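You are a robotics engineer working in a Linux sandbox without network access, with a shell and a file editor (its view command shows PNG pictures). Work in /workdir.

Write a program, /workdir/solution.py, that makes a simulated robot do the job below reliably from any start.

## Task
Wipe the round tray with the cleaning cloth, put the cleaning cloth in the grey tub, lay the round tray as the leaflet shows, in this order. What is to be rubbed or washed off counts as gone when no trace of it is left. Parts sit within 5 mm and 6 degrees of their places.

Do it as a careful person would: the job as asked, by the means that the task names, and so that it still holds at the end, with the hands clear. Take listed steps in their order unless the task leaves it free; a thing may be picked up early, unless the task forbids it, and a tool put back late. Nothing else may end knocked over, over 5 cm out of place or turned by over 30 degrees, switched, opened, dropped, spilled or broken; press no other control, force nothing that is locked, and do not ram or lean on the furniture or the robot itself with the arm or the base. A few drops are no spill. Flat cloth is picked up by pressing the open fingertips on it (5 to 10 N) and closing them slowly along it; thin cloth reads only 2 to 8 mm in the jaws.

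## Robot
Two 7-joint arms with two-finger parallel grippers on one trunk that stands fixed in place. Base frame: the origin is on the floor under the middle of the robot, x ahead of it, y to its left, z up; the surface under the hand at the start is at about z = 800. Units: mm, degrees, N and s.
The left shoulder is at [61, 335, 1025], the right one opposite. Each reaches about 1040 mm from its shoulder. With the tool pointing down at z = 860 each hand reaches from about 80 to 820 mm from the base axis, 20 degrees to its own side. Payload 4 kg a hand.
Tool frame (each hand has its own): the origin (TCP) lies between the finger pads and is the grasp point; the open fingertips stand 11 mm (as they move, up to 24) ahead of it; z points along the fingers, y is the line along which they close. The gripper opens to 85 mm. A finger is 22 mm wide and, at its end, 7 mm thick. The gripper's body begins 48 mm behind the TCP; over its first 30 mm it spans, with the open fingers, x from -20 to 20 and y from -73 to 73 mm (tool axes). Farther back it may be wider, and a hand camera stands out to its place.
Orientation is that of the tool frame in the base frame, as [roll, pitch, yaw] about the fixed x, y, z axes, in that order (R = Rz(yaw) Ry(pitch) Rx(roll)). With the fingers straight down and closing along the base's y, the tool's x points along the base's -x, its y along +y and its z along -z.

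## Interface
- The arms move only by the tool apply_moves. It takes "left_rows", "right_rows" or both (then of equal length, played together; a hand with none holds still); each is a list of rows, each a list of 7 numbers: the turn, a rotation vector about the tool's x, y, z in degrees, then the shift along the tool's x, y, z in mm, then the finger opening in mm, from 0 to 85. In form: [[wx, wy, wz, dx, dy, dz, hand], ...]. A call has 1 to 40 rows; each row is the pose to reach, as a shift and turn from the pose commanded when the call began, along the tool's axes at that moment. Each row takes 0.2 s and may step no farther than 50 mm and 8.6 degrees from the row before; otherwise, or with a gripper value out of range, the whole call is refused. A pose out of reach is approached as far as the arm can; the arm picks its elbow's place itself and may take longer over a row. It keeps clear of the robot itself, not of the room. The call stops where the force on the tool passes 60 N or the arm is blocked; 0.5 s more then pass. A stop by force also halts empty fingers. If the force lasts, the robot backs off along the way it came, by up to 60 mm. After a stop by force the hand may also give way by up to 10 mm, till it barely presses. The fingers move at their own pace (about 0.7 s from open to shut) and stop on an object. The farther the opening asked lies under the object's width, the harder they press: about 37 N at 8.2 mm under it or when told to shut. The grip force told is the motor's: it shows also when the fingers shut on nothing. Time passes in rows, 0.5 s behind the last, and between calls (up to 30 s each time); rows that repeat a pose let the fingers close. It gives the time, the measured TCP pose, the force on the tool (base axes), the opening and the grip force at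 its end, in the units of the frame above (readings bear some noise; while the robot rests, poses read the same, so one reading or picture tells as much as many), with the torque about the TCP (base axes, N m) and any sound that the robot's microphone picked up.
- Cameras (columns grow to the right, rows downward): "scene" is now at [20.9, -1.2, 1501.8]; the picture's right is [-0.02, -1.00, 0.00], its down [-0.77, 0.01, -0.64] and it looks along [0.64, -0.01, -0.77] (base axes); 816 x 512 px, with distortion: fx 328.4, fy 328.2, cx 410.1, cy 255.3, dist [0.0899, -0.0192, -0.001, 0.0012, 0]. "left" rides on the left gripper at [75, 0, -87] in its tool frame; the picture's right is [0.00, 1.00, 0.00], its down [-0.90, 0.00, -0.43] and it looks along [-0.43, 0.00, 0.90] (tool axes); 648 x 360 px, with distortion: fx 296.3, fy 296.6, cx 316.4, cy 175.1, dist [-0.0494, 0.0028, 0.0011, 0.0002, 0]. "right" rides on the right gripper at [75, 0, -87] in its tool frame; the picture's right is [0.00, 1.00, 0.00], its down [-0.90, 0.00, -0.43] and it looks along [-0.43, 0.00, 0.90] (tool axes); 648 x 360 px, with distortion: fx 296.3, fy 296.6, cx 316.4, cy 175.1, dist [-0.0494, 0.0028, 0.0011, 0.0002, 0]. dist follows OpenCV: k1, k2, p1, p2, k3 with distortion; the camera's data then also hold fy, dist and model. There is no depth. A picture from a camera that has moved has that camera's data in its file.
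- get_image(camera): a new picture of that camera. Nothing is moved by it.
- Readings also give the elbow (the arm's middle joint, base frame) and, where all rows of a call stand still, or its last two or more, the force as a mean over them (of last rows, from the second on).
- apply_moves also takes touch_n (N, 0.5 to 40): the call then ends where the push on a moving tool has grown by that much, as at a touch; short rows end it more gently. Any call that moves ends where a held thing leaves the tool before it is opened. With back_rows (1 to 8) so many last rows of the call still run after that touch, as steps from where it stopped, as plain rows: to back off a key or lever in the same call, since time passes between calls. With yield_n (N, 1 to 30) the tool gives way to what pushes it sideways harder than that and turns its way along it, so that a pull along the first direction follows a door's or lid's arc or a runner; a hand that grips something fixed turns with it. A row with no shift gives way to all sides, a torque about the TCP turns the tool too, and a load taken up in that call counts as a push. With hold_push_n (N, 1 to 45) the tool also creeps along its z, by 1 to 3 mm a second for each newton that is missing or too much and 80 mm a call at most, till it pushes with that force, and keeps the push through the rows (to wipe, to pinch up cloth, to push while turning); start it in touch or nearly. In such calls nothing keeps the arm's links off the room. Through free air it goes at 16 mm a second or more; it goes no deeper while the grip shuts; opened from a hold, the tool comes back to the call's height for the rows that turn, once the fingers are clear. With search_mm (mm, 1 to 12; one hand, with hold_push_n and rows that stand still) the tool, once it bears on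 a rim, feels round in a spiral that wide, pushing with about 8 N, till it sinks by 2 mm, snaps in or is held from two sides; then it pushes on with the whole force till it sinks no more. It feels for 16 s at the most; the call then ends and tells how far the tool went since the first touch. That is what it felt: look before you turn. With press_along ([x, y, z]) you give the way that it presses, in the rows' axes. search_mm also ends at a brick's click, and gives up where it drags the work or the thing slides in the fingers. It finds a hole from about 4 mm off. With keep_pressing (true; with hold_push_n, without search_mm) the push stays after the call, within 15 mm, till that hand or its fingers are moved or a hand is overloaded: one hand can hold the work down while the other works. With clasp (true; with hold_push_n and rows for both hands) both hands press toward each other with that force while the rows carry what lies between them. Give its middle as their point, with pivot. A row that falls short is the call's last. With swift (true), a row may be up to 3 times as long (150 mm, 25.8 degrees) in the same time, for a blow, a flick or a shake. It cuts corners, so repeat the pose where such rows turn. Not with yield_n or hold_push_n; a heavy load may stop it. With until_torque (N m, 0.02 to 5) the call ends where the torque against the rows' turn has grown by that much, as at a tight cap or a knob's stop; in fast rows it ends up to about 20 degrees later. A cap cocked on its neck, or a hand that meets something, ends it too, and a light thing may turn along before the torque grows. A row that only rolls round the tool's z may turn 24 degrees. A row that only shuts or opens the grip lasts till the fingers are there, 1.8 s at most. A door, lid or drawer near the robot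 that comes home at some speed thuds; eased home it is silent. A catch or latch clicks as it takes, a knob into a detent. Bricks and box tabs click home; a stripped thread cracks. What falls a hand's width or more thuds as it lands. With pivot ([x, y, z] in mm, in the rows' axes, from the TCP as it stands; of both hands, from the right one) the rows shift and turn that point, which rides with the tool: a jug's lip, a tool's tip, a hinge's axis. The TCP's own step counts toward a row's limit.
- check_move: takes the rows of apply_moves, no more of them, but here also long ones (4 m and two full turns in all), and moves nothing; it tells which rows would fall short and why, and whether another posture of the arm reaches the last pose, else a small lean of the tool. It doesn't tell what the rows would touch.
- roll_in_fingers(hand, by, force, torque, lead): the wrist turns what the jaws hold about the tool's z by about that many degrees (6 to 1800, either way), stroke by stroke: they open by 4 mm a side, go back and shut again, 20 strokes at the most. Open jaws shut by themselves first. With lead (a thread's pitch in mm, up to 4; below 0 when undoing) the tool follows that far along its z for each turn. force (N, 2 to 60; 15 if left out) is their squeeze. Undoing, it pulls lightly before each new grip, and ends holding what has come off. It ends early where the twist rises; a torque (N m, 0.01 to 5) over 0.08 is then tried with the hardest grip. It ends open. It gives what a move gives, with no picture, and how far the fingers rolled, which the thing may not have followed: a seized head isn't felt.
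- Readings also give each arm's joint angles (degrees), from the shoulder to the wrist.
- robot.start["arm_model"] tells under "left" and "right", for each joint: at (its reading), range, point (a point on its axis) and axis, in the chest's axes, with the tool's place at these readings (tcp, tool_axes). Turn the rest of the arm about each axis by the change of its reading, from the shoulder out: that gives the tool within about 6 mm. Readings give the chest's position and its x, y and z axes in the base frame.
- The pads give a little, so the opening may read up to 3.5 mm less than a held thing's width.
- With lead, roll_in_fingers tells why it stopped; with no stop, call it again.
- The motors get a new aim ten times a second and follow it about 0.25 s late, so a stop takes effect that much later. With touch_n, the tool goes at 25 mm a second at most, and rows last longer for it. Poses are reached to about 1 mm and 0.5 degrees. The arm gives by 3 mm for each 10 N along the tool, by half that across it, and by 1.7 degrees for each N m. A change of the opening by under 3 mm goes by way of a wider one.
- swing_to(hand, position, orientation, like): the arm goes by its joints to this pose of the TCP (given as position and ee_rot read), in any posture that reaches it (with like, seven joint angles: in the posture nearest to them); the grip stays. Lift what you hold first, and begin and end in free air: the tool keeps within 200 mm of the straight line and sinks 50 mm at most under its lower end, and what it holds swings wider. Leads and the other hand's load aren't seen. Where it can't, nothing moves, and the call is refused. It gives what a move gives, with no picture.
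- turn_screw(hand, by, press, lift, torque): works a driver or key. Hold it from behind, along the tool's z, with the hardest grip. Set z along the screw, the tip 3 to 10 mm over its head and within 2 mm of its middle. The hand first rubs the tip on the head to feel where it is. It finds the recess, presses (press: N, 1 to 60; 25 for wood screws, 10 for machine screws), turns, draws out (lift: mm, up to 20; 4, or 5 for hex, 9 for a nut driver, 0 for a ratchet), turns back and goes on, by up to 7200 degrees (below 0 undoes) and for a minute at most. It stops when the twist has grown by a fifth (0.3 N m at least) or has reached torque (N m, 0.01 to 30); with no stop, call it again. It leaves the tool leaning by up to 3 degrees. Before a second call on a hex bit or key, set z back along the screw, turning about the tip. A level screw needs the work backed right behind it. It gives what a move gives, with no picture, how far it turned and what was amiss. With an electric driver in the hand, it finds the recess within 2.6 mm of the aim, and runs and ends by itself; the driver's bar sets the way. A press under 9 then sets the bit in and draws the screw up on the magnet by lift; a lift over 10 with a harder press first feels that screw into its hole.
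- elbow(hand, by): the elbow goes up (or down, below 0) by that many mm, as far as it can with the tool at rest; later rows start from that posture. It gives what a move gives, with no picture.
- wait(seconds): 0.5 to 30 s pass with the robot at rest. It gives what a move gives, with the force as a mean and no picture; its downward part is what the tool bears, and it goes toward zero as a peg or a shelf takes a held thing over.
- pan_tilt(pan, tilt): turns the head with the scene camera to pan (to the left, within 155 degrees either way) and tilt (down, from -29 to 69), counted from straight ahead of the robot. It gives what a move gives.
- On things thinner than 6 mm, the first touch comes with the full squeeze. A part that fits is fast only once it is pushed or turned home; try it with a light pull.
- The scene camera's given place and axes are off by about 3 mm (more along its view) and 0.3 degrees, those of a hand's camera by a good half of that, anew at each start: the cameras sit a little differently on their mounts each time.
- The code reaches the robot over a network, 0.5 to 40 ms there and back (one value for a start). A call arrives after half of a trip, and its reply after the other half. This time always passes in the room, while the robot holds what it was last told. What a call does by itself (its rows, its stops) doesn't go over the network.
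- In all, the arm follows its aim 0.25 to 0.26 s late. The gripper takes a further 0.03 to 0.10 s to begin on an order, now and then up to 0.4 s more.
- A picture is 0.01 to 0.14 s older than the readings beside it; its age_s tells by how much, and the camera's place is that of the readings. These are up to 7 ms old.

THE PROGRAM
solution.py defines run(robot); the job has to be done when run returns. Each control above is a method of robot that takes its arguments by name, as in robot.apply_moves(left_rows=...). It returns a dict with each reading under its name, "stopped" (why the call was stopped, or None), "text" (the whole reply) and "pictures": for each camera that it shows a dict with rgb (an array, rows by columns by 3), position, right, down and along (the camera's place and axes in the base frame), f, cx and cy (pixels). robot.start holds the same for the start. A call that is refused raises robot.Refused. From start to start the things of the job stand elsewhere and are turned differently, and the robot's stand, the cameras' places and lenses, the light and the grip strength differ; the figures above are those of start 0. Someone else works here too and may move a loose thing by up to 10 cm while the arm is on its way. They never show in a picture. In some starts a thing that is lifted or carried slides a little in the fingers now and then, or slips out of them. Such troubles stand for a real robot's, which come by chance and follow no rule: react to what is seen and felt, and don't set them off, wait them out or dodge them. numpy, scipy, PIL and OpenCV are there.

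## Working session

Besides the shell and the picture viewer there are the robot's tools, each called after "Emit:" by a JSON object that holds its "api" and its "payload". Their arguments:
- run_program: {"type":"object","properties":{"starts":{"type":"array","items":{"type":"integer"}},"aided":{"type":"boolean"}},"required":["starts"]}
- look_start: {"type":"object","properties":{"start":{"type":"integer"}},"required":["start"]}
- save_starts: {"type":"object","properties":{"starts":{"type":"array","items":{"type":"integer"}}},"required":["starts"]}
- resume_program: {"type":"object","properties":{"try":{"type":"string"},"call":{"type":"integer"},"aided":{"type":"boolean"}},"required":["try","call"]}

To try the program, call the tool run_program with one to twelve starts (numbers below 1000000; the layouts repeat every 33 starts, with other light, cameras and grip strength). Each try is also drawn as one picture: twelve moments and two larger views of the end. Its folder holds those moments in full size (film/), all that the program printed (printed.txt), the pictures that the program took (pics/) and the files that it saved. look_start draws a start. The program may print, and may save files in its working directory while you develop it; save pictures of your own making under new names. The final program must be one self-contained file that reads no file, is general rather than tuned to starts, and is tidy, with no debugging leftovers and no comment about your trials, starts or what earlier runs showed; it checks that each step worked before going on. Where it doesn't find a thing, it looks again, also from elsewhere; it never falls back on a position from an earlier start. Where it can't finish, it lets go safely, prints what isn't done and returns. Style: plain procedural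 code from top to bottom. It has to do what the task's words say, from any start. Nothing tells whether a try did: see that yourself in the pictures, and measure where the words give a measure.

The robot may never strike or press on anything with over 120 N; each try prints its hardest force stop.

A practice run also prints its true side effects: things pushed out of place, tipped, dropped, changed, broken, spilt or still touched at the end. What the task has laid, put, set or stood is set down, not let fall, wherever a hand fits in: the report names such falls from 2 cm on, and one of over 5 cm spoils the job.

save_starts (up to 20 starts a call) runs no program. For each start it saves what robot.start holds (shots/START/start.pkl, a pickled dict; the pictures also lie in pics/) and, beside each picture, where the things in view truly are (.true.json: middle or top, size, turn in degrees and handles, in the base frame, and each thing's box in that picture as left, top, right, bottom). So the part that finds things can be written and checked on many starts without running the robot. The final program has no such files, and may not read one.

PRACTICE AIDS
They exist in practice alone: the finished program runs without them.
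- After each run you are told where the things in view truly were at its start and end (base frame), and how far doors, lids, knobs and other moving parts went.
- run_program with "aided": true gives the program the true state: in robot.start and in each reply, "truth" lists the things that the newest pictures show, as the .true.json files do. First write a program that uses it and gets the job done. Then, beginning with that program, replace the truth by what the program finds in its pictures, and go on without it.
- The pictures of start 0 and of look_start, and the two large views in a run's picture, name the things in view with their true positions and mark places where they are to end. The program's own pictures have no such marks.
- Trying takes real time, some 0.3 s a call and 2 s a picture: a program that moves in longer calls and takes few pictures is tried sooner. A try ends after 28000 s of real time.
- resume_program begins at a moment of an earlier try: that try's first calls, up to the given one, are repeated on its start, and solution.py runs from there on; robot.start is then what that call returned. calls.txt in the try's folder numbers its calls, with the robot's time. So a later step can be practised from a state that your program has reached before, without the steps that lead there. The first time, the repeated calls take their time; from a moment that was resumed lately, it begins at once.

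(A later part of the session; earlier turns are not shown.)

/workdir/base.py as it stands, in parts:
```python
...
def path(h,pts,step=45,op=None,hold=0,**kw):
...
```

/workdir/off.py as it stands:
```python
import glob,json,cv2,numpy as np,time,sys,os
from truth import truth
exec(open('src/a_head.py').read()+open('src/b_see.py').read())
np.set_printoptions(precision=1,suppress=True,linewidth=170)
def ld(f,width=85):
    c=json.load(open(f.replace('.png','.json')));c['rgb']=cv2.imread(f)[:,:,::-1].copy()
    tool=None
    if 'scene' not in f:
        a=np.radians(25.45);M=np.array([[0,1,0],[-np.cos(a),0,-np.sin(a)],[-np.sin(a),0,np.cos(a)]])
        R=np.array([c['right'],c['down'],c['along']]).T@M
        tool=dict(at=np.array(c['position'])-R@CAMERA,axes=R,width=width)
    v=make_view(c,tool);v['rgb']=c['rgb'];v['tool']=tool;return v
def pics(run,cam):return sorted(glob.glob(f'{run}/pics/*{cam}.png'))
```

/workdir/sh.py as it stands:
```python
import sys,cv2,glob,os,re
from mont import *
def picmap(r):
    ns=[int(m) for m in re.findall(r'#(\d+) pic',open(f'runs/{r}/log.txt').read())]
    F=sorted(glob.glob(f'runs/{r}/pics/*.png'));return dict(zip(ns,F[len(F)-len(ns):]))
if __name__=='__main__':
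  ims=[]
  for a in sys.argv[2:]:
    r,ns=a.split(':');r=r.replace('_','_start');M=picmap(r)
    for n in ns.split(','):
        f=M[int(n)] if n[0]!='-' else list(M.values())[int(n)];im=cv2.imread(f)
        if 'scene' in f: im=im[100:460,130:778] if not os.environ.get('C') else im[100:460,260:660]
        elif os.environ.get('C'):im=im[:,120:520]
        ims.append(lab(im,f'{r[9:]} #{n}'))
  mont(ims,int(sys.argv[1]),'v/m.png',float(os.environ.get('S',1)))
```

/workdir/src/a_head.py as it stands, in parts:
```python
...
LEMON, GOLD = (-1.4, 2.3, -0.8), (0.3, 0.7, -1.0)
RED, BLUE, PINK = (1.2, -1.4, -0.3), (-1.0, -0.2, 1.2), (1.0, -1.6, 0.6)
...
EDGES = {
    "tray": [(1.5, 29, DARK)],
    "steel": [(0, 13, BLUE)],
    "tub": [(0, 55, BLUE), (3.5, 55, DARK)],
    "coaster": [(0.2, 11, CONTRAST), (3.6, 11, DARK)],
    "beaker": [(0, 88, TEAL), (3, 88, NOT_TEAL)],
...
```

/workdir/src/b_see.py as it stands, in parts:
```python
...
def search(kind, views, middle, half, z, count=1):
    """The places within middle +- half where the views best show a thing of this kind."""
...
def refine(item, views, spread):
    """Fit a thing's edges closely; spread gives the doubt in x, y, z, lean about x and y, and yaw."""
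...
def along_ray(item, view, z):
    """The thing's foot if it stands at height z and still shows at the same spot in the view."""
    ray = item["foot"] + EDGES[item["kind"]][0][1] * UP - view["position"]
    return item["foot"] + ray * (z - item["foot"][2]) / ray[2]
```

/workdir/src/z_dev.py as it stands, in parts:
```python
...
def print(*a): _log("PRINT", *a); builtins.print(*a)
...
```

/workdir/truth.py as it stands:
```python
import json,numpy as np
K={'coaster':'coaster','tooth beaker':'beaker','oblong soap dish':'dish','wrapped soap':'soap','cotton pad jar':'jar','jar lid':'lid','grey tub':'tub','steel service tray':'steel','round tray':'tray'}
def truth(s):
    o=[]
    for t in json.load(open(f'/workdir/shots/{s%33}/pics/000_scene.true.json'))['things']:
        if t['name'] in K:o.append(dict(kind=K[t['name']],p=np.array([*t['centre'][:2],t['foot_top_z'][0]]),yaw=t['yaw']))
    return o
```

View /workdir/start0/pics/000_scene.png

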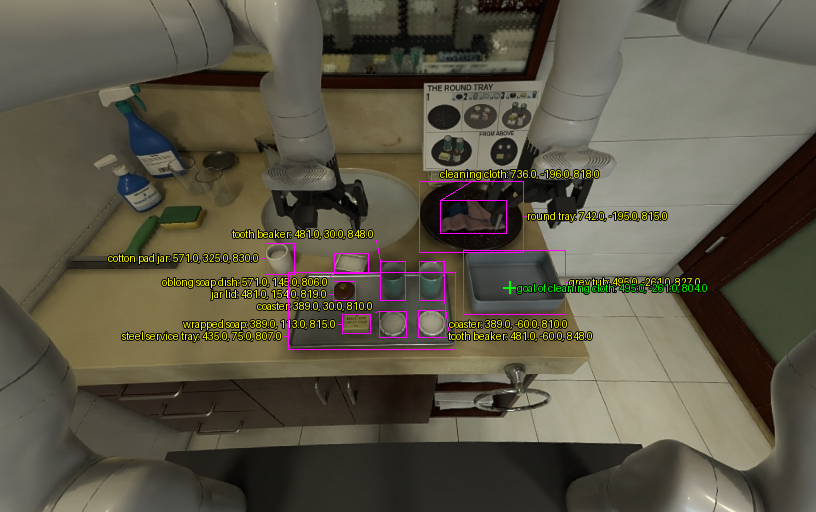

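```bash
cd /workdir && for s in 115 117 101 109; do echo == $s; grep -n -E "lid" runs/015_start$s/log.txt | grep -E "held_part|set_down|look_closely|EXP" | cut -c1-230; done; grep -n -B8 -A14 "set_down <plan right <lid" runs/015_start115/log.txt | cut -c1-200
```

```text
== 115
325: 300.2 look_closely <lid [523.7 326.9 800. ] y0.0 s0.77> => True
342: 314.6   EXP <lid [ 643.4 -203.1  874.3] y-23.7> lid err [-0.6 -0.1 -1.2] tilt 7 FIT lid err [-0.5 -0.5 -1.2] tilt 7 SLID [ 0.2 -0.3  0. ] 0.0
343: 314.6 held_part <plan right <lid [523.6 326.5 800. ] y0.0 s0.77>->[ 642.9 -202.   857.7] w15 take[515.8 320.4 840.9  36.   29.9] put[ 633.6 -203.9  897.    12.    30. ] c25.6 wide33> => <lid [ 643.5 -203.5  874.3] y-23.7>
346: 317.1 set_down <plan right <lid [ 643.7 -201.6  857.7] y-90.0 s0.77>->[ 642.9 -202.   857.7] w15 take[515.8 320.4 840.9  36.   29.9] put[ 633.6 -203.9  897.    12.    30. ] c25.6 wide33> => True
361: 326.5 look_closely <lid [ 643.7 -201.6  857.7] y-90.0 s0.77> => True
== 117
337: 288.7 look_closely <lid [527.3 288.3 800. ] y0.0 s0.77> => True
352: 303.9   EXP <lid [ 643.  -149.6  876.7] y-36.0> lid err [-2.  -2.6  0.2] tilt 0 FIT lid err [ -1.9  -1.  -10.6] tilt 0 SLID [  0.1   1.6 -10.8] 0.0
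353: 303.9 held_part <plan right <lid [527.8 288.6 800. ] y0.0 s0.77>->[ 642.3 -150.3  857.7] w15 take[521.7 285.4 840.6  48.   22.3] put[ 635.8 -151.6  897.1   12.    22. ] c13.5 wide33> => <lid [ 643.1 -148.   865.9] y-36.0>
358: 307.9   EXP <lid [ 640.9 -155.7  880.3] y-36.0> lid err [-2.1 -2.7 -0.2] tilt 0 FIT lid err [-0.7  0.1 -7.2] tilt 0 SLID [ 1.4  2.8 -7. ] 0.0
359: 307.9 held_part <plan right <lid [527.8 288.6 800. ] y0.0 s0.77>->[ 642.3 -150.3  857.7] w15 take[521.7 285.4 840.6  48.   22.3] put[ 635.8 -151.6  897.1   12.    22. ] c13.5 wide33> => <lid [ 642.3 -152.9  873.3] y-36.0>
365: 312.8   EXP <lid [ 640.2 -153.4  877.5] y-36.0> lid err [-1.8 -3.4  0. ] tilt 0 FIT lid err [-0.4 -0.8 -6.5] tilt 0 SLID [ 1.4  2.6 -6.5] 0.0
366: 312.8 held_part <plan right <lid [527.8 288.6 800. ] y0.0 s0.77>->[ 642.3 -150.3  857.7] w15 take[521.7 285.4 840.6  48.   22.3] put[ 635.8 -151.6  897.1   12.    22. ] c13.5 wide33> => <lid [ 641.6 -150.8  871. ] y-36.0>
371: 317.2   EXP <lid [ 642.7 -152.   878.8] y-36.0> lid err [-2.3 -3.   0.3] tilt 0 FIT lid err [ -2.3  -1.4 -10.7] tilt 0 SLID [ -0.    1.6 -11. ] 0.0
372: 317.2 held_part <plan right <lid [527.8 288.6 800. ] y0.0 s0.77>->[ 642.3 -150.3  857.7] w15 take[521.7 285.4 840.6  48.   22.3] put[ 635.8 -151.6  897.1   12.    22. ] c13.5 wide33> => <lid [ 642.7 -150.4  867.8] y-36.0>
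376: 321.1 set_down <plan right <lid [527.8 288.6 800. ] y0.0 s0.77>->[ 642.3 -150.3  857.7] w15 take[521.7 285.4 840.6  48.   22.3] put[ 635.8 -151.6  897.1   12.    22. ] c13.5 wide33> => False
412: 359.8 look_closely <lid [528.4 294.4 800. ] y0.0 s0.79> => True
426: 373.4   EXP <lid [ 641.7 -150.6  877.4] y-12.1> lid err [ 0.7 -0.6 -0.1] tilt 0 FIT lid err [-0.8 -1.3 -5.2] tilt 0 SLID [-1.4 -0.8 -5.1] 0.0
427: 373.4 held_part <plan right <lid [528.8 294.7 800. ] y0.0 s0.79>->[ 642.3 -150.3  857.7] w15 take[519.7 291.3 840.5  24.1  30.1] put[ 633.1 -152.2  897.    12.    30. ] c17.4 wide33> => <lid [ 640.2 -151.3  872.3] y-12.1>
432: 377.4   EXP <lid [ 642.7 -149.7  876.9] y-12.1> lid err [ 0.7 -0.7 -0.6] tilt 0 FIT lid err [ -0.2  -1.3 -10.8] tilt 0 SLID [ -0.9  -0.6 -10.2] 0.0
433: 377.4 held_part <plan right <lid [528.8 294.7 800. ] y0.0 s0.79>->[ 642.3 -150.3  857.7] w15 take[519.7 291.3 840.5  24.1  30.1] put[ 633.1 -152.2  897.    12.    30. ] c17.4 wide33> => <lid [ 641.8 -150.3  866.7] y-12.1>
439: 382.0   EXP <lid [ 643.1 -152.6  881.7] y-12.1> lid err [ 1.1 -0.6  0.2] tilt 0 FIT lid err [ 0.3 -1.1 -9.8] tilt 0 SLID [ -0.8  -0.5 -10. ] 0.0
440: 382.0 held_part <plan right <lid [528.8 294.7 800. ] y0.0 s0.79>->[ 642.3 -150.3  857.7] w15 take[519.7 291.3 840.5  24.1  30.1] put[ 633.1 -152.2  897.    12.    30. ] c17.4 wide33> => <lid [ 642.3 -153.1  871.7] y-12.1>
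446: 386.8   EXP <lid [ 643.8 -146.8  882.8] y-12.1> lid err [ 0.8 -0.8  0.3] tilt 0 FIT lid err [-0.  -0.7 -9.9] tilt 0 SLID [ -0.8   0.1 -10.2] 0.0
447: 386.8 held_part <plan right <lid [528.8 294.7 800. ] y0.0 s0.79>->[ 642.3 -150.3  857.7] w15 take[519.7 291.3 840.5  24.1  30.1] put[ 633.1 -152.2  897.    12.    30. ] c17.4 wide33> => <lid [ 643.  -146.7  872.6] y-12.1>
451: 390.7 set_down <plan right <lid [528.8 294.7 800. ] y0.0 s0.79>->[ 642.3 -150.3  857.7] w15 take[519.7 291.3 840.5  24.1  30.1] put[ 633.1 -152.2  897.    12.    30. ] c17.4 wide33> => False
488: 429.2 look_closely <lid [529.2 294.7 800. ] y0.0 s0.78> => True
502: 442.4   EXP <lid [ 645.8 -149.2  877.3] y-59.6> lid err [-0.2 -0.2 -0.2] tilt 1 FIT lid err [-0.1 -1.1 -9.7] tilt 1 SLID [ 0.2 -0.8 -9.5] 0.0
503: 442.4 held_part <plan right <lid [529.2 294.8 800. ] y0.0 s0.78>->[ 642.3 -150.3  857.7] w15 take[526.1 284.7 840.7  71.8  30.1] put[ 633.1 -152.2  897.    12.    30. ] c12.4 wide33> => <lid [ 645.9 -150.1  867.8] y-59.6>
508: 446.5   EXP <lid [ 640.7 -149.   879.1] y-59.6> lid err [-0.3  0.  -0.4] tilt 1 FIT lid err [ -0.  -1. -10.] tilt 1 SLID [ 0.3 -1.  -9.6] 0.0
509: 446.5 held_part <plan right <lid [529.2 294.8 800. ] y0.0 s0.78>->[ 642.3 -150.3  857.7] w15 take[526.1 284.7 840.7  71.8  30.1] put[ 633.1 -152.2  897.    12.    30. ] c12.4 wide33> => <lid [ 641.  -150.   869.5] y-59.6>
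514: 450.5   EXP <lid [ 643.1 -148.9  880.6] y-59.7> lid err [0.1 0.1 0.1] tilt 1 FIT lid err [ 0.2 -1.  -9.7] tilt 1 SLID [ 0.1 -1.2 -9.8] 0.0
515: 450.5 held_part <plan right <lid [529.2 294.8 800. ] y0.0 s0.78>->[ 642.3 -150.3  857.7] w15 take[526.1 284.7 840.7  71.8  30.1] put[ 633.1 -152.2  897.    12.    30. ] c12.4 wide33> => <lid [ 643.2 -150.   870.8] y-59.7>
520: 454.4   EXP <lid [ 640.5 -148.   882.2] y-59.7> lid err [-0.5  0.  -0.3] tilt 1 FIT lid err [ -0.5  -1.  -10.2] tilt 1 SLID [ 0.1 -1.  -9.9] 0.0
521: 454.4 held_part <plan right <lid [529.2 294.8 800. ] y0.0 s0.78>->[ 642.3 -150.3  857.7] w15 take[526.1 284.7 840.7  71.8  30.1] put[ 633.1 -152.2  897.    12.    30. ] c12.4 wide33> => <lid [ 640.5 -149.   872.3] y-59.7>
526: 459.2 set_down <plan right <lid [529.2 294.8 800. ] y0.0 s0.78>->[ 642.3 -150.3  857.7] w15 take[526.1 284.7 840.7  71.8  30.1] put[ 633.1 -152.2  897.    12.    30. ] c12.4 wide33> => False
563: 494.6 look_closely <lid [525.8 295.5 800. ] y0.0 s0.78> => True
578: 508.6   EXP <lid [ 641.9 -151.2  876.1] y-35.6> lid err [-0.1  0.8 -0.4] tilt 0 FIT lid err [ 0.   0.1 -6.2] tilt 0 SLID [ 0.2 -0.6 -5.8] 0.0
579: 508.6 held_part <plan right <lid [526.4 295.4 800. ] y0.0 s0.78>->[ 642.3 -150.3  857.7] w15 take[522.5 290.1 840.7  47.7  21.9] put[ 635.8 -151.6  897.1   12.    22. ] c12.3 wide33> => <lid [ 642.  -151.9  870.3] y-35.6>
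584: 512.8   EXP <lid [ 641.6 -149.3  877.4] y-35.6> lid err [-0.4  0.7 -0.1] tilt 0 FIT lid err [-0.  -0.3 -6.7] tilt 0 SLID [ 0.4 -1.  -6.6] 0.0
585: 512.8 held_part <plan right <lid [526.4 295.4 800. ] y0.0 s0.78>->[ 642.3 -150.3  857.7] w15 take[522.5 290.1 840.7  47.7  21.9] put[ 635.8 -151.6  897.1   12.    22. ] c12.3 wide33> => <lid [ 642.  -150.3  870.8] y-35.6>
590: 516.9   EXP <lid [ 641.2 -149.3  877.6] y-35.6> lid err [-0.8  0.7  0.1] tilt 0 FIT lid err [-1.  -0.3 -6.5] tilt 0 SLID [-0.1 -1.  -6.6] 0.0
591: 516.9 held_part <plan right <lid [526.4 295.4 800. ] y0.0 s0.78>->[ 642.3 -150.3  857.7] w15 take[522.5 290.1 840.7  47.7  21.9] put[ 635.8 -151.6  897.1   12.    22. ] c12.3 wide33> => <lid [ 641.  -150.3  871. ] y-35.6>
597: 521.8   EXP <lid [ 643.7 -150.4  879. ] y-35.6> lid err [-0.3  0.6 -0.5] tilt 0 FIT lid err [-0.4 -0.2 -7.5] tilt 0 SLID [-0.1 -0.8 -7. ] 0.0
598: 521.8 held_part <plan right <lid [526.4 295.4 800. ] y0.0 s0.78>->[ 642.3 -150.3  857.7] w15 take[522.5 290.1 840.7  47.7  21.9] put[ 635.8 -151.6  897.1   12.    22. ] c12.3 wide33> => <lid [ 643.6 -151.2  872. ] y-35.6>
602: 526.0 set_down <plan right <lid [526.4 295.4 800. ] y0.0 s0.78>->[ 642.3 -150.3  857.7] w15 take[522.5 290.1 840.7  47.7  21.9] put[ 635.8 -151.6  897.1   12.    22. ] c12.3 wide33> => False
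639: 565.0 look_closely <lid [528.5 294.5 800. ] y0.0 s0.78> => True
652: 578.1   EXP <lid [ 640.5 -150.6  877.7] y-12.3> lid err [-0.5 -0.6  0.2] tilt 0 FIT lid err [-0.2 -0.9 -9.7] tilt 0 SLID [ 0.3 -0.3 -9.9] 0.0
653: 578.1 held_part <plan right <lid [528.8 294.5 800. ] y0.0 s0.78>->[ 642.3 -150.3  857.7] w15 take[520.2 291.3 840.5  24.2  30.2] put[ 633.1 -152.2  897.    12.    30. ] c17.6 wide33> => <lid [ 640.8 -150.9  867.8] y-12.3>
658: 582.1   EXP <lid [ 643.4 -149.5  881.1] y-12.2> lid err [-0.6 -0.5  0.6] tilt 0 FIT lid err [ -0.1  -0.7 -10. ] tilt 0 SLID [  0.5  -0.1 -10.6] 0.0
659: 582.1 held_part <plan right <lid [528.8 294.5 800. ] y0.0 s0.78>->[ 642.3 -150.3  857.7] w15 take[520.2 291.3 840.5  24.2  30.2] put[ 633.1 -152.2  897.    12.    30. ] c17.6 wide33> => <lid [ 643.9 -149.7  870.5] y-12.2>
664: 586.1   EXP <lid [ 640.7 -149.9  883.4] y-12.2> lid err [-0.3 -0.9 -0.1] tilt 0 FIT lid err [ -0.2  -0.9 -10.7] tilt 0 SLID [  0.1   0.1 -10.6] 0.0
665: 586.1 held_part <plan right <lid [528.8 294.5 800. ] y0.0 s0.78>->[ 642.3 -150.3  857.7] w15 take[520.2 291.3 840.5  24.2  30.2] put[ 633.1 -152.2  897.    12.    30. ] c17.6 wide33> => <lid [ 640.8 -149.9  872.8] y-12.2>
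670: 590.1   EXP <lid [ 641.3 -152.   883.9] y-12.3> lid err [ 0.3 -1.   0.4] tilt 0 FIT lid err [  0.3  -0.8 -10.1] tilt 0 SLID [ -0.    0.3 -10.5] 0.0
671: 590.1 held_part <plan right <lid [528.8 294.5 800. ] y0.0 s0.78>->[ 642.3 -150.3  857.7] w15 take[520.2 291.3 840.5  24.2  30.2] put[ 633.1 -152.2  897.    12.    30. ] c17.6 wide33> => <lid [ 641.3 -151.8  873.4] y-12.3>
676: 594.6 set_down <plan right <lid [528.8 294.5 800. ] y0.0 s0.78>->[ 642.3 -150.3  857.7] w15 take[520.2 291.3 840.5  24.2  30.2] put[ 633.1 -152.2  897.    12.    30. ] c17.6 wide33> => False
713: 632.0 look_closely <lid [529.7 294.8 800. ] y0.0 s0.78> => True
727: 645.4   EXP <lid [ 643.8 -152.5  876.4] y-60.1> lid err [-0.2 -0.5 -0.1] tilt 0 FIT lid err [  0.2  -0.7 -10.3] tilt 0 SLID [  0.4  -0.2 -10.2] 0.0
728: 645.4 held_part <plan right <lid [530.  295.1 800. ] y0.0 s0.78>->[ 642.3 -150.3  857.7] w15 take[526.7 286.8 840.6  72.   30.2] put[ 633.1 -152.2  897.    12.    30. ] c12.4 wide33> => <lid [ 644.2 -152.7  866.2] y-60.1>
733: 649.7   EXP <lid [ 642.1 -147.1  881. ] y-60.0> lid err [-0.9 -0.1 -0.5] tilt 0 FIT lid err [ -0.4  -0.2 -10.9] tilt 0 SLID [  0.5  -0.1 -10.4] 0.0
734: 649.7 held_part <plan right <lid [530.  295.1 800. ] y0.0 s0.78>->[ 642.3 -150.3  857.7] w15 take[526.7 286.8 840.6  72.   30.2] put[ 633.1 -152.2  897.    12.    30. ] c12.4 wide33> => <lid [ 642.6 -147.2  870.6] y-60.0>
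739: 653.8   EXP <lid [ 644.1 -151.2  882.2] y-60.1> lid err [ 0.1 -0.2 -0.3] tilt 0 FIT lid err [  0.4  -0.2 -10.5] tilt 0 SLID [  0.2  -0.1 -10.2] 0.0
740: 653.8 held_part <plan right <lid [530.  295.1 800. ] y0.0 s0.78>->[ 642.3 -150.3  857.7] w15 take[526.7 286.8 840.6  72.   30.2] put[ 633.1 -152.2  897.    12.    30. ] c12.4 wide33> => <lid [ 644.4 -151.2  872. ] y-60.1>
746: 658.6   EXP <lid [ 640.2 -151.5  881.9] y-60.0> lid err [-0.8 -0.5  0.4] tilt 0 FIT lid err [-0.5 -0.5 -9.9] tilt 0 SLID [  0.2  -0.  -10.3] 0.0
747: 658.6 held_part <plan right <lid [530.  295.1 800. ] y0.0 s0.78>->[ 642.3 -150.3  857.7] w15 take[526.7 286.8 840.6  72.   30.2] put[ 633.1 -152.2  897.    12.    30. ] c12.4 wide33> => <lid [ 640.5 -151.5  871.6] y-60.0>
751: 662.6 set_down <plan right <lid [530.  295.1 800. ] y0.0 s0.78>->[ 642.3 -150.3  857.7] w15 take[526.7 286.8 840.6  72.   30.2] put[ 633.1 -152.2  897.    12.    30. ] c12.4 wide33> => False
788: 704.5 look_closely <lid [530.  294.8 800. ] y0.0 s0.78> => True
802: 717.5   EXP <lid [ 644.3 -151.6  875.5] y-35.8> lid err [-0.7 -1.6  0. ] tilt 0 FIT lid err [ 1.8 -1.1  0. ] tilt 0 SLID [2.6 0.5 0. ] 0.0
803: 717.5 held_part <plan right <lid [530.2 295.2 800. ] y0.0 s0.78>->[ 642.3 -150.3  857.7] w15 take[525.2 290.7 840.5  48.   22.2] put[ 635.8 -151.6  897.1   12.    22. ] c13.5 wide33> => <lid [ 646.8 -151.1  875.5] y-35.8>
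807: 721.4 set_down <plan right <lid [ 642.3 -151.9  857.7] y-90.0 s0.78>->[ 642.3 -150.3  857.7] w15 take[525.2 290.7 840.5  48.   22.2] put[ 635.8 -151.6  897.1   12.    22. ] c13.5 wide33> => True
814: 725.2 look_closely <lid [ 639.3 -152.1  857.7] y-90.0 s0.78> => True
828: 728.3 look_closely <lid [ 639.6 -152.3  857.7] y-90.0 s0.78> => True
843: 738.8   EXP <lid [ 641.6 -150.9  875.8] y-90.0> lid err [-1.4  0.1  0.3] tilt 0 FIT lid err [-0.6 -0.6  0.3] tilt 0 SLID [ 0.7 -0.8  0. ] 0.0
844: 738.8 held_part <plan right <lid [ 639.6 -152.3  857.7] y-90.0 s0.78>->[ 642.3 -150.3  857.7] w15 take[ 640.3 -152.7  896.    11.9    0. ] put[ 642.3 -150.3  894.8   12.     0. ] c30.0 wide33> => <lid [ 642.4 -151.6  875.8] y
849: 742.2   EXP <lid [ 642.4 -148.4  878.4] y-90.0> lid err [-1.6  0.6 -0.1] tilt 0 FIT lid err [-0.8  0.1 -0.1] tilt 0 SLID [ 0.8 -0.5  0. ] 0.0
850: 742.2 held_part <plan right <lid [ 639.6 -152.3  857.7] y-90.0 s0.78>->[ 642.3 -150.3  857.7] w15 take[ 640.3 -152.7  896.    11.9    0. ] put[ 642.3 -150.3  894.8   12.     0. ] c30.0 wide33> => <lid [ 643.2 -148.9  878.4] y
853: 745.1 set_down <plan right <lid [ 641.8 -150.   857.7] y-90.0 s0.78>->[ 642.3 -150.3  857.7] w15 take[ 640.3 -152.7  896.    11.9    0. ] put[ 642.3 -150.3  894.8   12.     0. ] c30.0 wide33> => True
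860: 748.9 look_closely <lid [ 641.5 -149.   857.7] y-90.0 s0.78> => True
== 101
277: 237.0 look_closely <lid [426.8 180.5 804. ] y0.0 s0.90> => True
292: 251.4   EXP <lid [ 642.8 -199.5  874.9] y-11.9> lid err [-0.2 -0.5  0.4] tilt 0 FIT lid err [-0.3 -0.6  0.4] tilt 0 SLID [-0.1 -0.1  0. ] 0.0
293: 251.4 held_part <plan right <lid [426.8 180.7 804. ] y0.0 s0.90>->[ 642.5 -200.2  857.7] w15 take[426.3 180.6 842.2  24.    0. ] put[ 642.5 -200.2  894.8   12.     0. ] c29.3 wide33> => <lid [ 642.7 -199.6  874.9] y-11.9>
296: 254.3 set_down <plan right <lid [ 643.5 -199.8  857.7] y-90.0 s0.90>->[ 642.5 -200.2  857.7] w15 take[426.3 180.6 842.2  24.    0. ] put[ 642.5 -200.2  894.8   12.     0. ] c29.3 wide33> => True
303: 258.4 look_closely <lid [ 641.9 -199.8  857.7] y-90.0 s0.90> => True
== 109
292: 298.1 look_closely <lid [328.8 -12.2 804. ] y0.0 s0.96> => True
308: 311.6   EXP <lid [ 641.9 -248.3  877.1] y-23.8> lid err [-1.1 -0.3 -0.4] tilt 1 FIT lid err [-1.2 -0.2 -0.4] tilt 1 SLID [-0.1  0.1  0. ] 0.0
309: 311.6 held_part <plan right <lid [327.9 -11.3 804. ] y0.0 s0.96>->[ 642.6 -248.9  857.7] w15 take[327.7 -11.1 842.3  36.    0.1] put[ 642.6 -248.9  894.8   12.     0. ] c17.5 wide33> => <lid [ 641.8 -248.2  877.1] y-23.8>
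312: 314.7 set_down <plan right <lid [ 643.1 -248.4  857.7] y-90.0 s0.96>->[ 642.6 -248.9  857.7] w15 take[327.7 -11.1 842.3  36.    0.1] put[ 642.6 -248.9  894.8   12.     0. ] c17.5 wide33> => True
319: 319.4 look_closely <lid [ 644.4 -247.1  857.7] y-90.0 s0.96> => True
338- 308.5 pick_up <plan right <lid [523.6 326.5 800. ] y0.0 s0.77>->[ 642.9 -202.   857.7] w15 take[515.8 320.4 840.9  36.   29.9] put[ 633.6 -203.9  897.    12.    30. ] c25.6 wide33> => True
339- 309.4   #175 r n2 [516.4 321.5 854.5] w 17.9 f [0.4 0.  0.1] q [-107  -64 -136   52  -38   46   -4] 
340- 314.6   #176 r n23 [ 633.8 -205.6  915.2] w 17.2 f [ 0.5  0.4 -0.5] q [-148  -32 -146  103  -50   26   46] 
341- 314.6   #177 pic right
342- 314.6   EXP <lid [ 643.4 -203.1  874.3] y-23.7> lid err [-0.6 -0.1 -1.2] tilt 7 FIT lid err [-0.5 -0.5 -1.2] tilt 7 SLID [ 0.2 -0.3  0. ] 0.0
343- 314.6 held_part <plan right <lid [523.6 326.5 800. ] y0.0 s0.77>->[ 642.9 -202.   857.7] w15 take[515.8 320.4 840.9  36.   29.9] put[ 633.6 -203.9  897.    12.    30. ] c25.6 wide33> => <lid [ 64
344- 315.5   #178 r n1 touch_n=6 [ 633.8 -203.9  910.5] w 17.2 f [-0.3  0.  -1. ] q [-148  -32 -147  104  -51   26   47] 
345- 317.1   #179 r n7 touch_n=3 [ 634.  -203.7  902.1] w 17.2 f [-0.7 -0.3  0.3] q [-148  -33 -147  104  -52   24   48] stopped in row 5 (right hand): TOUCH
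346: 317.1 set_down <plan right <lid [ 643.7 -201.6  857.7] y-90.0 s0.77>->[ 642.9 -202.   857.7] w15 take[515.8 320.4 840.9  36.   29.9] put[ 633.6 -203.9  897.    12.    30. ] c25.6 wide33> => True
347- 318.4   #180 r n3 [ 634.  -203.7  902.1] w 20.6 f [-0.1  0.1  0. ] q [-148  -33 -147  104  -52   24   48] 
348- 319.5   #181 r n3 [ 632.1 -204.1  941.4] w 20.6 f [-0.6 -0.4  0.2] q [-144  -30 -141  102  -46   30   42] 
349- 320.7   #182 r n3 [ 583.9 -217.   987.1] w 85.2 f [ 0.1  0.3 -0.6] q [-138  -27 -132   95  -32   50   30] 
350- 320.7   #183 pic right
351- 320.7   CONF lid err [-0.3  0.4 -3.8] tilt 10
352- 320.7 confirm <lid [ 643.7 -201.6  857.7] y-90.0 s0.77> . => 0.49
353- 322.9   #184 r n8 [ 618.2 -255.1  984.5] w 85.2 f [ 0.5 -0.3  0.4] q [-161  -36 -137   79  -45   74   93] 
354- 322.9   #185 pic right
355- 322.9   CONF lid err [-0.3  0.4 -3.8] tilt 10
356- 322.9 confirm <lid [ 643.7 -201.6  857.7] y-90.0 s0.77> . => 0.52
357- 326.5   #186 r n15 [ 594.7 -163.8  985.6] w 85.2 f [ 0.2  1.4 -0.2] q [-118  -51 -100   79  -42   71  -25] 
358- 326.5   #187 pic right
359- 326.5   CONF lid err [-0.3  0.4 -3.8] tilt 10
360- 326.5 confirm <lid [ 643.7 -201.6  857.7] y-90.0 s0.77> . => 0.51
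```

```bash
cd /workdir && cat t10.py t11.py mont.py | head -80
```

```text
from off import *
import re,collections,pickle
from sh import picmap
from multiprocessing import Pool
def fit(it,v):
    ro=search(it['kind'],[v],it['foot'],(12,12),it['foot'][2])[0]
    f=refine(ro,[v],(1.5,1.5,2,0,0,2))
    return ro['score'],f['score'],np.linalg.norm((f['foot']-it['foot'])[:2])
def one(s):
    rng=np.random.default_rng(s)
    r=f'014_start{s}';M=picmap(r);L=open(f'runs/{r}/log.txt').read().splitlines()
    sh={'right':np.zeros(3),'left':np.zeros(3)};w={'r':85,'l':85};o=[];seen=set()
    for l in L[:700]:
        m=re.search(r'calibrate (\w+)',l)
        if m:ch=m[1]
        m=re.search(r'shift \[([^\]]*)\]',l)
        if m:sh[ch]=np.array(m[1].split(),float)
        m=re.search(r'#\d+ ([rl]) .* w ([\d.]+)',l)
        if m:w[m[1]]=float(m[2])
        m=re.search(r'#(\d+) pic (\w+)',l)
        if m:n,cam=int(m[1]),m[2]
        m=re.search(r' confirm <(\w+) \[([^\]]*)\] y(\S+)[^>]*>.* => (\w+)',l)
        if m and m[1] not in('tray','tub') and (n,m[1]) not in seen:
            seen.add((n,m[1]))
            v=ld(M[n],w[cam[0]]);v['position']=v['position']+v['tool']['axes']@sh[cam]
            it=thing(m[1],np.array(m[2].split(),float),float(m[3].rstrip('>')))
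            a=rng.uniform(0,6.3);d=rng.uniform(25,70)
            fa=dict(it,foot=it['foot']+[d*np.cos(a),d*np.sin(a),0])
            o.append((s,n,m[1],m[4],fit(it,v),fit(fa,v)))
    return o
with Pool(2) as P: R=sum(P.map(one,(33,37,38,41,42,44,48,52)),[])
for k in PARTS[:3]+PARTS[4:7]:
    A=[r for r in R if r[2]==k]
    print(k,len(A),'true low:',[(r[0],r[1],r[3][0],*np.round(r[4],2).tolist()) for r in sorted(A,key=lambda r:r[4][1])[:6]])
    print('    false high:',[(r[0],r[1],*np.round(r[5],2).tolist()) for r in sorted(A,key=lambda r:-r[5][1])[:6]])
from off import *
import re,collections
from sh import picmap
from multiprocessing import Pool
vec=lambda s:np.array(s.split(),float)
def one(s):
    r=f'014_start{s}';M=picmap(r);L=open(f'runs/{r}/log.txt').read().splitlines()
    sh={'right':np.zeros(3),'left':np.zeros(3)};w={'r':85,'l':85};o=[]
    for l in L:
        m=re.search(r'calibrate (\w+)',l)
        if m:ch=m[1]
        m=re.search(r'shift \[([^\]]*)\]',l)
        if m:sh[ch]=vec(m[1])
        m=re.search(r'#\d+ ([rl]) .* w ([\d.]+)',l)
        if m:w[m[1]]=float(m[2])
        m=re.search(r'#(\d+) pic (\w+)',l)
        if m:n,cam=int(m[1]),m[2]
        m=re.search(r'EXP <(\w+) \[([^\]]*)\] y([-\d.]+)> \w+ err \[([^\]]*)\]',l)
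        if m:
            v=ld(M[n],w[cam[0]]);v['position']=v['position']+v['tool']['axes']@sh[cam]
            it=thing(m[1],vec(m[2]),float(m[3]));T=it['foot']-vec(m[4])
            ro=search(m[1],[v],it['foot'],(15,15),it['foot'][2])[0]
            f=refine(dict(ro,yaw=it['yaw']),[v],(1.5,1.5,3,0,0,2));ray=f['foot']+EDGES[m[1]][0][1]*UP-v['position']
            p=f['foot']+ray*(it['foot'][2]-f['foot'][2])/ray[2]
            g=refine(dict(ro,yaw=it['yaw']),[v],(1.5,1.5,3,4,4,2))
            y=v['tool']['axes'][:,1];lv=g['lean'].as_rotvec(degrees=True)
            o.append((m[1],s,n,*(p-T)[:2],f['foot'][2]-T[2],f['yaw']-it['yaw'],lv@y,lv@np.cross(UP,y),ro['score'],f['score'],g['score']-f['score']))
    return o
with Pool(2) as P: R=sum(P.map(one,(33,37,38,41,42,44,48,52)),[])
np.set_printoptions(precision=2)
for k in PARTS[:3]+PARTS[4:7]:
    A=np.array([r[3:] for r in R if r[0]==k])
    print(k,len(A),'\n  mean',A.mean(0),'\n  sd  ',A.std(0),'\n  min ',A.min(0),'\n  max ',A.max(0))
import cv2,numpy as np,sys
def mont(ims,cols,out,scale=1):
    ims=[cv2.resize(i,None,fx=scale,fy=scale,interpolation=cv2.INTER_CUBIC if scale>1 else cv2.INTER_AREA) for i in ims]
    h=max(i.shape[0] for i in ims);w=max(i.shape[1] for i in ims)
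    rows=(len(ims)+cols-1)//cols
    M=np.zeros((rows*h,cols*w,3),np.uint8)
    for k,i in enumerate(ims):
        if i.ndim==2:i=np.dstack([i]*3)
        M[k//cols*h:k//cols*h+i.shape[0],k%cols*w:k%cols*w+i.shape[1]]=i
    cv2.imwrite(out,M)
def lab(i,t):
    i=i.copy();cv2.putText(i,str(t),(5,18),0,0.6,(0,255,255),2);return i
```

```bash
cd /workdir && grep -n -B3 "look_closely <lid \[ 6" runs/015_start1{01,09,17}/log.txt | grep pic | head; grep -B1 "EXP <lid" runs/015_start1{01,09,17}/log.txt | grep pic | head -4; C=1 S=1.1 python sh.py 4 015_115:177,183,185,187 015_101:$(grep -B1 "EXP <lid" runs/015_start101/log.txt | grep -oP '#\K\d+' | head -1),$(grep -B3 "look_closely <lid \[ 6" runs/015_start101/log.txt | grep pic | grep -oP '#\K\d+' | head -1) 015_117:$(grep -B1 "EXP <lid" runs/015_start117/log.txt | grep -oP '#\K\d+' | head -1),$(grep -B3 "look_closely <lid \[ 6" runs/015_start117/log.txt | grep pic | grep -oP '#\K\d+' | tail -1)
```

```text
runs/015_start101/log.txt-300- 258.4   #149 pic right
runs/015_start109/log.txt-316- 319.4   #169 pic right
runs/015_start117/log.txt-811- 725.2   #447 pic right
runs/015_start117/log.txt-825- 728.3   #449 pic right
runs/015_start117/log.txt-857- 748.9   #469 pic right
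runs/015_start101/log.txt- 251.4   #143 pic right
runs/015_start109/log.txt- 311.6   #163 pic right
runs/015_start117/log.txt- 303.9   #182 pic right
runs/015_start117/log.txt- 307.9   #186 pic right
```

View /workdir/v/m.png

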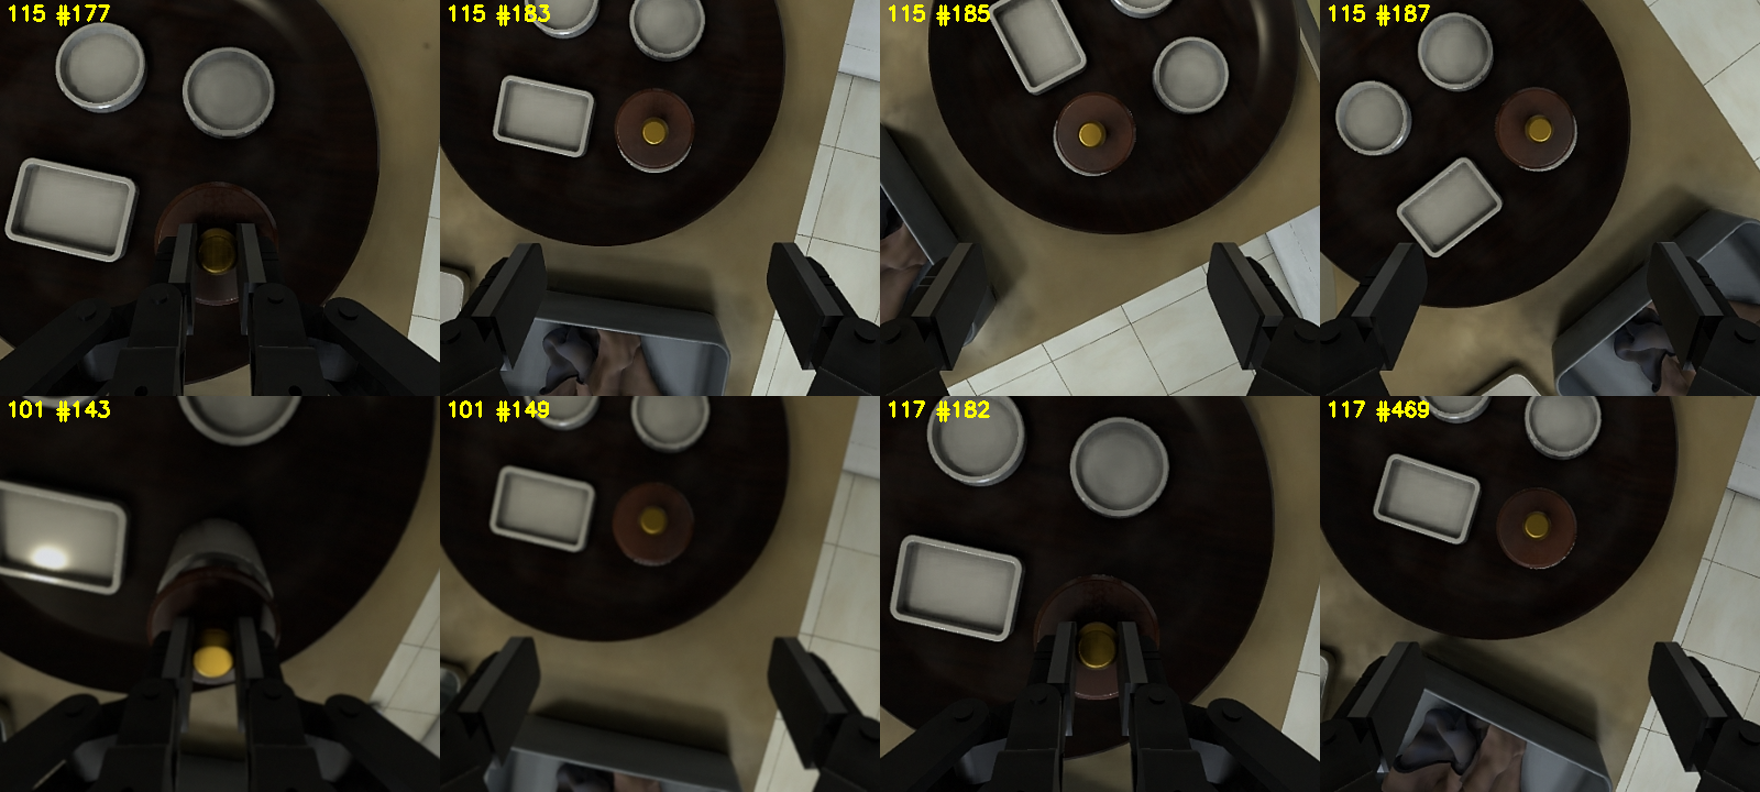

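```bash
cd /workdir && cat > lidset.py <<'E'
from off import *
import re,pickle
from sh import picmap
vec=lambda s:np.array(s.split(),float)
def samples(r,kinds):
    M=picmap(r);L=open(f'runs/{r}/log.txt').read().splitlines()
    sh={'right':np.zeros(3),'left':np.zeros(3)};w={'r':85,'l':85};o=[];last=None
    for l in L:
        m=re.search(r'calibrate (\w+)',l)
        if m:ch=m[1]
        m=re.search(r'shift \[([^\]]*)\]',l)
        if m:sh[ch]=vec(m[1])
        m=re.search(r'#\d+ ([rl]) .* w ([\d.]+)',l)
        if m:w[m[1]]=float(m[2])
        m=re.search(r'#(\d+) pic (\w+)',l)
        if m:n,cam=int(m[1]),m[2]
        m=re.search(r'EXP <(\w+) \[([^\]]*)\] y([-\d.]+)> \w+ err \[([^\]]*)\] tilt (\d+)(?: dyaw (\S+))?',l)
        if m and m[1] in kinds:o.append(dict(r=r,n=n,f=M[n],w=w[cam[0]],sh=sh[cam].copy(),kind=m[1],T=vec(m[2])-vec(m[4]),yaw=float(m[3])-float(m[6] or 0),tilt=int(m[5]),held=True))
        m=re.search(r'CONF (\w+) err \[([^\]]*)\] tilt (\d+)(?: dyaw (\S+))?',l)
        if m:last=m
        m=re.search(r' confirm <(\w+) \[([^\]]*)\] y([-\d.]+)',l)
        if m:
            if last and m[1]==last[1] and m[1] in kinds:o.append(dict(r=r,n=n,f=M[n],w=w[cam[0]],sh=sh[cam].copy(),kind=m[1],T=vec(m[2])-vec(last[2]),yaw=float(m[3])-float(last[4] or 0),tilt=int(last[3]),held=False))
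            last=None
    return o
def vw(s):
    v=ld(s['f'],s['w']);v['position']=v['position']+v['tool']['axes']@s['sh'];return v
E
cat > t15.py <<'E'
from lidset import *
from multiprocessing import Pool
S=sum([samples(os.path.basename(d),['lid']) for d in sorted(glob.glob('runs/015*'))],[])
S=[s for s in S if not(s['r'].endswith('117') and s['held'] and s['n']>260)]
grp=lambda s:'held' if s['held'] else 'onjar' if s['T'][2]>840 else 'free'
S=[s for i,s in enumerate(S) if grp(s)!='free' or i%5==0]
def one(a):
    s,E=a;EDGES['lid']=E;v=vw(s)
    ro=search('lid',[v],s['T']+[2,-1,0],(12,12),s['T'][2])[0]
    f=refine(ro,[v],(1.5,1.5,3,0,0,0));g=refine(ro,[v],(1.5,1.5,2,5,5,0))
    return [ro['score'],*(along_ray(f,v,s['T'][2])-s['T'])[:2],f['foot'][2]-s['T'][2],np.degrees(g['lean'].magnitude()),g['score']-f['score']]
np.set_printoptions(precision=2)
for E in ([(-0.2,10.5,RED),(19.5,30,GOLD)],[(-0.2,10.5,(2,-2,0)),(19.5,30,GOLD)],[(-0.2,10.5,(2.4,-2,-.3)),(19,30,GOLD)],[(0,11,(2.4,-2.4,0)),(19,30,(0.3,1.2,-1.5))]):
    with Pool(2) as P:R=np.array(P.map(one,[(s,E) for s in S]))
    print(E)
    for g in ('free','onjar','held'):
        A=R[[grp(s)==g and s['tilt']<3 for s in S]];print(' ',g,len(A),'mean',A.mean(0),'sd',A.std(0),'min',A.min(0)[[0,3]],'max',A.max(0)[3:])
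    print('  cocked',*[r[[0,4,5]] for s,r in zip(S,R) if s['tilt']>3])
E
time python t15.py
```

```text
[(-0.2, 10.5, (1.2, -1.4, -0.3)), (19.5, 30, (0.3, 0.7, -1.0))]
  free 13 mean [ 0.93 -0.31 -0.27  1.22  2.27  0.03] sd [0.08 0.81 0.91 1.19 0.9  0.02] min [ 0.74 -0.78] max [4.44 3.32 0.09]
  onjar 60 mean [ 0.61 -0.3   0.3  -1.46  3.9   0.03] sd [0.08 0.93 0.94 5.88 2.25 0.02] min [  0.41 -12.55] max [8.27 9.61 0.08]
  held 17 mean [ 0.6   0.06 -0.32 -3.83  7.43  0.06] sd [0.07 0.69 0.62 5.69 3.24 0.05] min [  0.49 -10.94] max [ 4.06 13.85  0.14]
  cocked [0.69 3.33 0.02] [0.47 6.22 0.1 ] [0.5  9.59 0.09] [0.52 5.78 0.15] [0.52 5.78 0.15] [ 0.55 10.    0.17] [0.56 7.66 0.08] [ 0.4  11.39  0.14]
[(-0.2, 10.5, (2, -2, 0)), (19.5, 30, (0.3, 0.7, -1.0))]
  free 13 mean [ 0.93 -0.23 -0.34 -0.33  2.21  0.03] sd [0.05 0.87 1.02 1.37 0.79 0.02] min [ 0.76 -3.65] max [2.32 3.41 0.08]
  onjar 60 mean [ 0.88 -0.53  0.2   1.32  3.69  0.04] sd [0.08 0.78 0.86 3.45 2.54 0.03] min [ 0.64 -7.55] max [6.1  9.13 0.11]
  held 17 mean [ 0.78 -0.35 -0.41 -0.67  5.35  0.08] sd [0.07 0.71 0.58 3.32 1.63 0.07] min [ 0.67 -9.37] max [3.96 8.89 0.21]
  cocked [0.8  3.56 0.04] [0.79 6.98 0.18] [0.81 6.05 0.16] [ 0.82 10.74  0.16] [ 0.82 10.74  0.16] [ 0.77 10.16  0.21] [0.82 7.71 0.09] [ 0.79 10.45  0.1 ]
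[(-0.2, 10.5, (2.4, -2, -0.3)), (19, 30, (0.3, 0.7, -1.0))]
  free 13 mean [ 0.93 -0.28 -0.25 -1.96  1.6   0.02] sd [0.05 0.73 0.75 1.44 0.74 0.02] min [ 0.8  -4.94] max [1.2  2.87 0.08]
  onjar 60 mean [ 0.92 -0.7   0.14  1.37  2.7   0.03] sd [0.06 0.46 0.83 1.84 1.38 0.02] min [ 0.72 -2.45] max [4.91 6.65 0.07]
  held 17 mean [ 0.81  0.51 -0.21 -2.58  6.53  0.1 ] sd [0.06 0.72 0.67 3.41 3.2  0.02] min [ 0.7  -7.71] max [ 3.42 13.98  0.12]
  cocked [0.83 3.6  0.04] [ 0.87 10.83  0.26] [ 0.86 10.27  0.23] [ 0.88 10.16  0.23] [ 0.88 10.16  0.23] [0.83 9.14 0.24] [0.87 4.07 0.02] [ 0.88 10.15  0.16]
[(0, 11, (2.4, -2.4, 0)), (19, 30, (0.3, 1.2, -1.5))]
  free 13 mean [ 0.95 -0.31 -0.23 -0.81  1.36  0.01] sd [0.04 0.77 0.73 1.3  0.76 0.01] min [ 0.81 -3.28] max [1.83 2.57 0.05]
  onjar 60 mean [ 0.9  -0.72  0.19  1.79  3.19  0.02] sd [0.07 0.49 0.83 2.31 1.91 0.02] min [ 0.68 -3.07] max [6.63 8.54 0.07]
  held 17 mean [ 0.79  0.85 -0.11 -4.18  7.43  0.09] sd [0.07 0.48 0.7  3.58 3.58 0.03] min [ 0.68 -9.43] max [ 4.74 17.    0.13]
  cocked [0.83 4.4  0.03] [ 0.81 10.55  0.22] [ 0.82 10.03  0.21] [0.84 9.94 0.19] [0.84 9.94 0.19] [0.8  9.43 0.23] [0.82 1.81 0.  ] [ 0.8  10.15  0.12]
real	1m2.547s
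user	1m56.958s
sys	0m2.361s
```

```bash
cd /workdir && cat > moved.py <<'E'
import sys,re,glob,numpy as np
from truth import truth
vec=lambda s:np.array(s.split(),float)
for d in sys.argv[1:]:
  for f in sorted(glob.glob(f'runs/{d}*/log.txt')):
    s=int(re.search(r'start(\d+)',f)[1]);T=truth(s);o=[];done=set()
    for l in open(f):
        m=re.search(r'pick_up <plan \w+ <(\w+) \[([^\]]*)\]',l)
        if m:
            p=vec(m[2]);dd=min(np.linalg.norm((t['p']-p)[:2]) for t in T if t['kind']==m[1])
            if dd>6:o.append(f'{m[1]}@{l[:6].strip()}:{dd:.0f}')
        m=re.search(r'MEAS <(tray) \[([^\]]*)\]',l)
        if m:
            p=vec(m[2]);dd=min(np.linalg.norm((t['p']-p)[:2]) for t in T if t['kind']==m[1]);o.append(f'tray:{dd:.0f}')
        m=re.search(r'follow <(tub) .*=> <tub \[([^\]]*)\]',l)
        if m:
            p=vec(m[2]);dd=min(np.linalg.norm((t['p']-p)[:2]) for t in T if t['kind']==m[1])
            if dd>6:o.append(f'tub:{dd:.0f}')
    print(f[5:-8],*o[:9])
E
python moved.py 014 015
```

```text
014_start33 dish@261.8:239
014_start37 lid@280.6:433
014_start38
014_start41 dish@257.2:286
014_start42 lid@252.3:332 soap@512.9:288
014_start44 dish@231.2:188 lid@371.5:441
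014_start48
014_start52 lid@260.3:488 lid@273.1:486
015_start100 tray:0 soap@364.9:181 soap@530.8:181 soap@781.6:410
015_start101 tray:0 soap@316.1:386
015_start102 tray:1
015_start105 tray:0 jar@320.4:423 beaker@398.3:53
015_start106 tray:0
015_start109 tray:1
015_start111 tray:1 dish@345.8:21 lid@374.1:17 soap@444.6:478 beaker@471.0:11
015_start112 tray:1
015_start113 tray:0 dish@320.9:394
015_start115 tray:1 soap@389.1:457
015_start117 tray:0 dish@265.6:151 lid@503.0:7 lid@639.7:6 lid@711.8:7 lid@736.5:455 soap@813.2:211 soap@844.2:39
015_start48 tray:1 coaster@261.2:141
```

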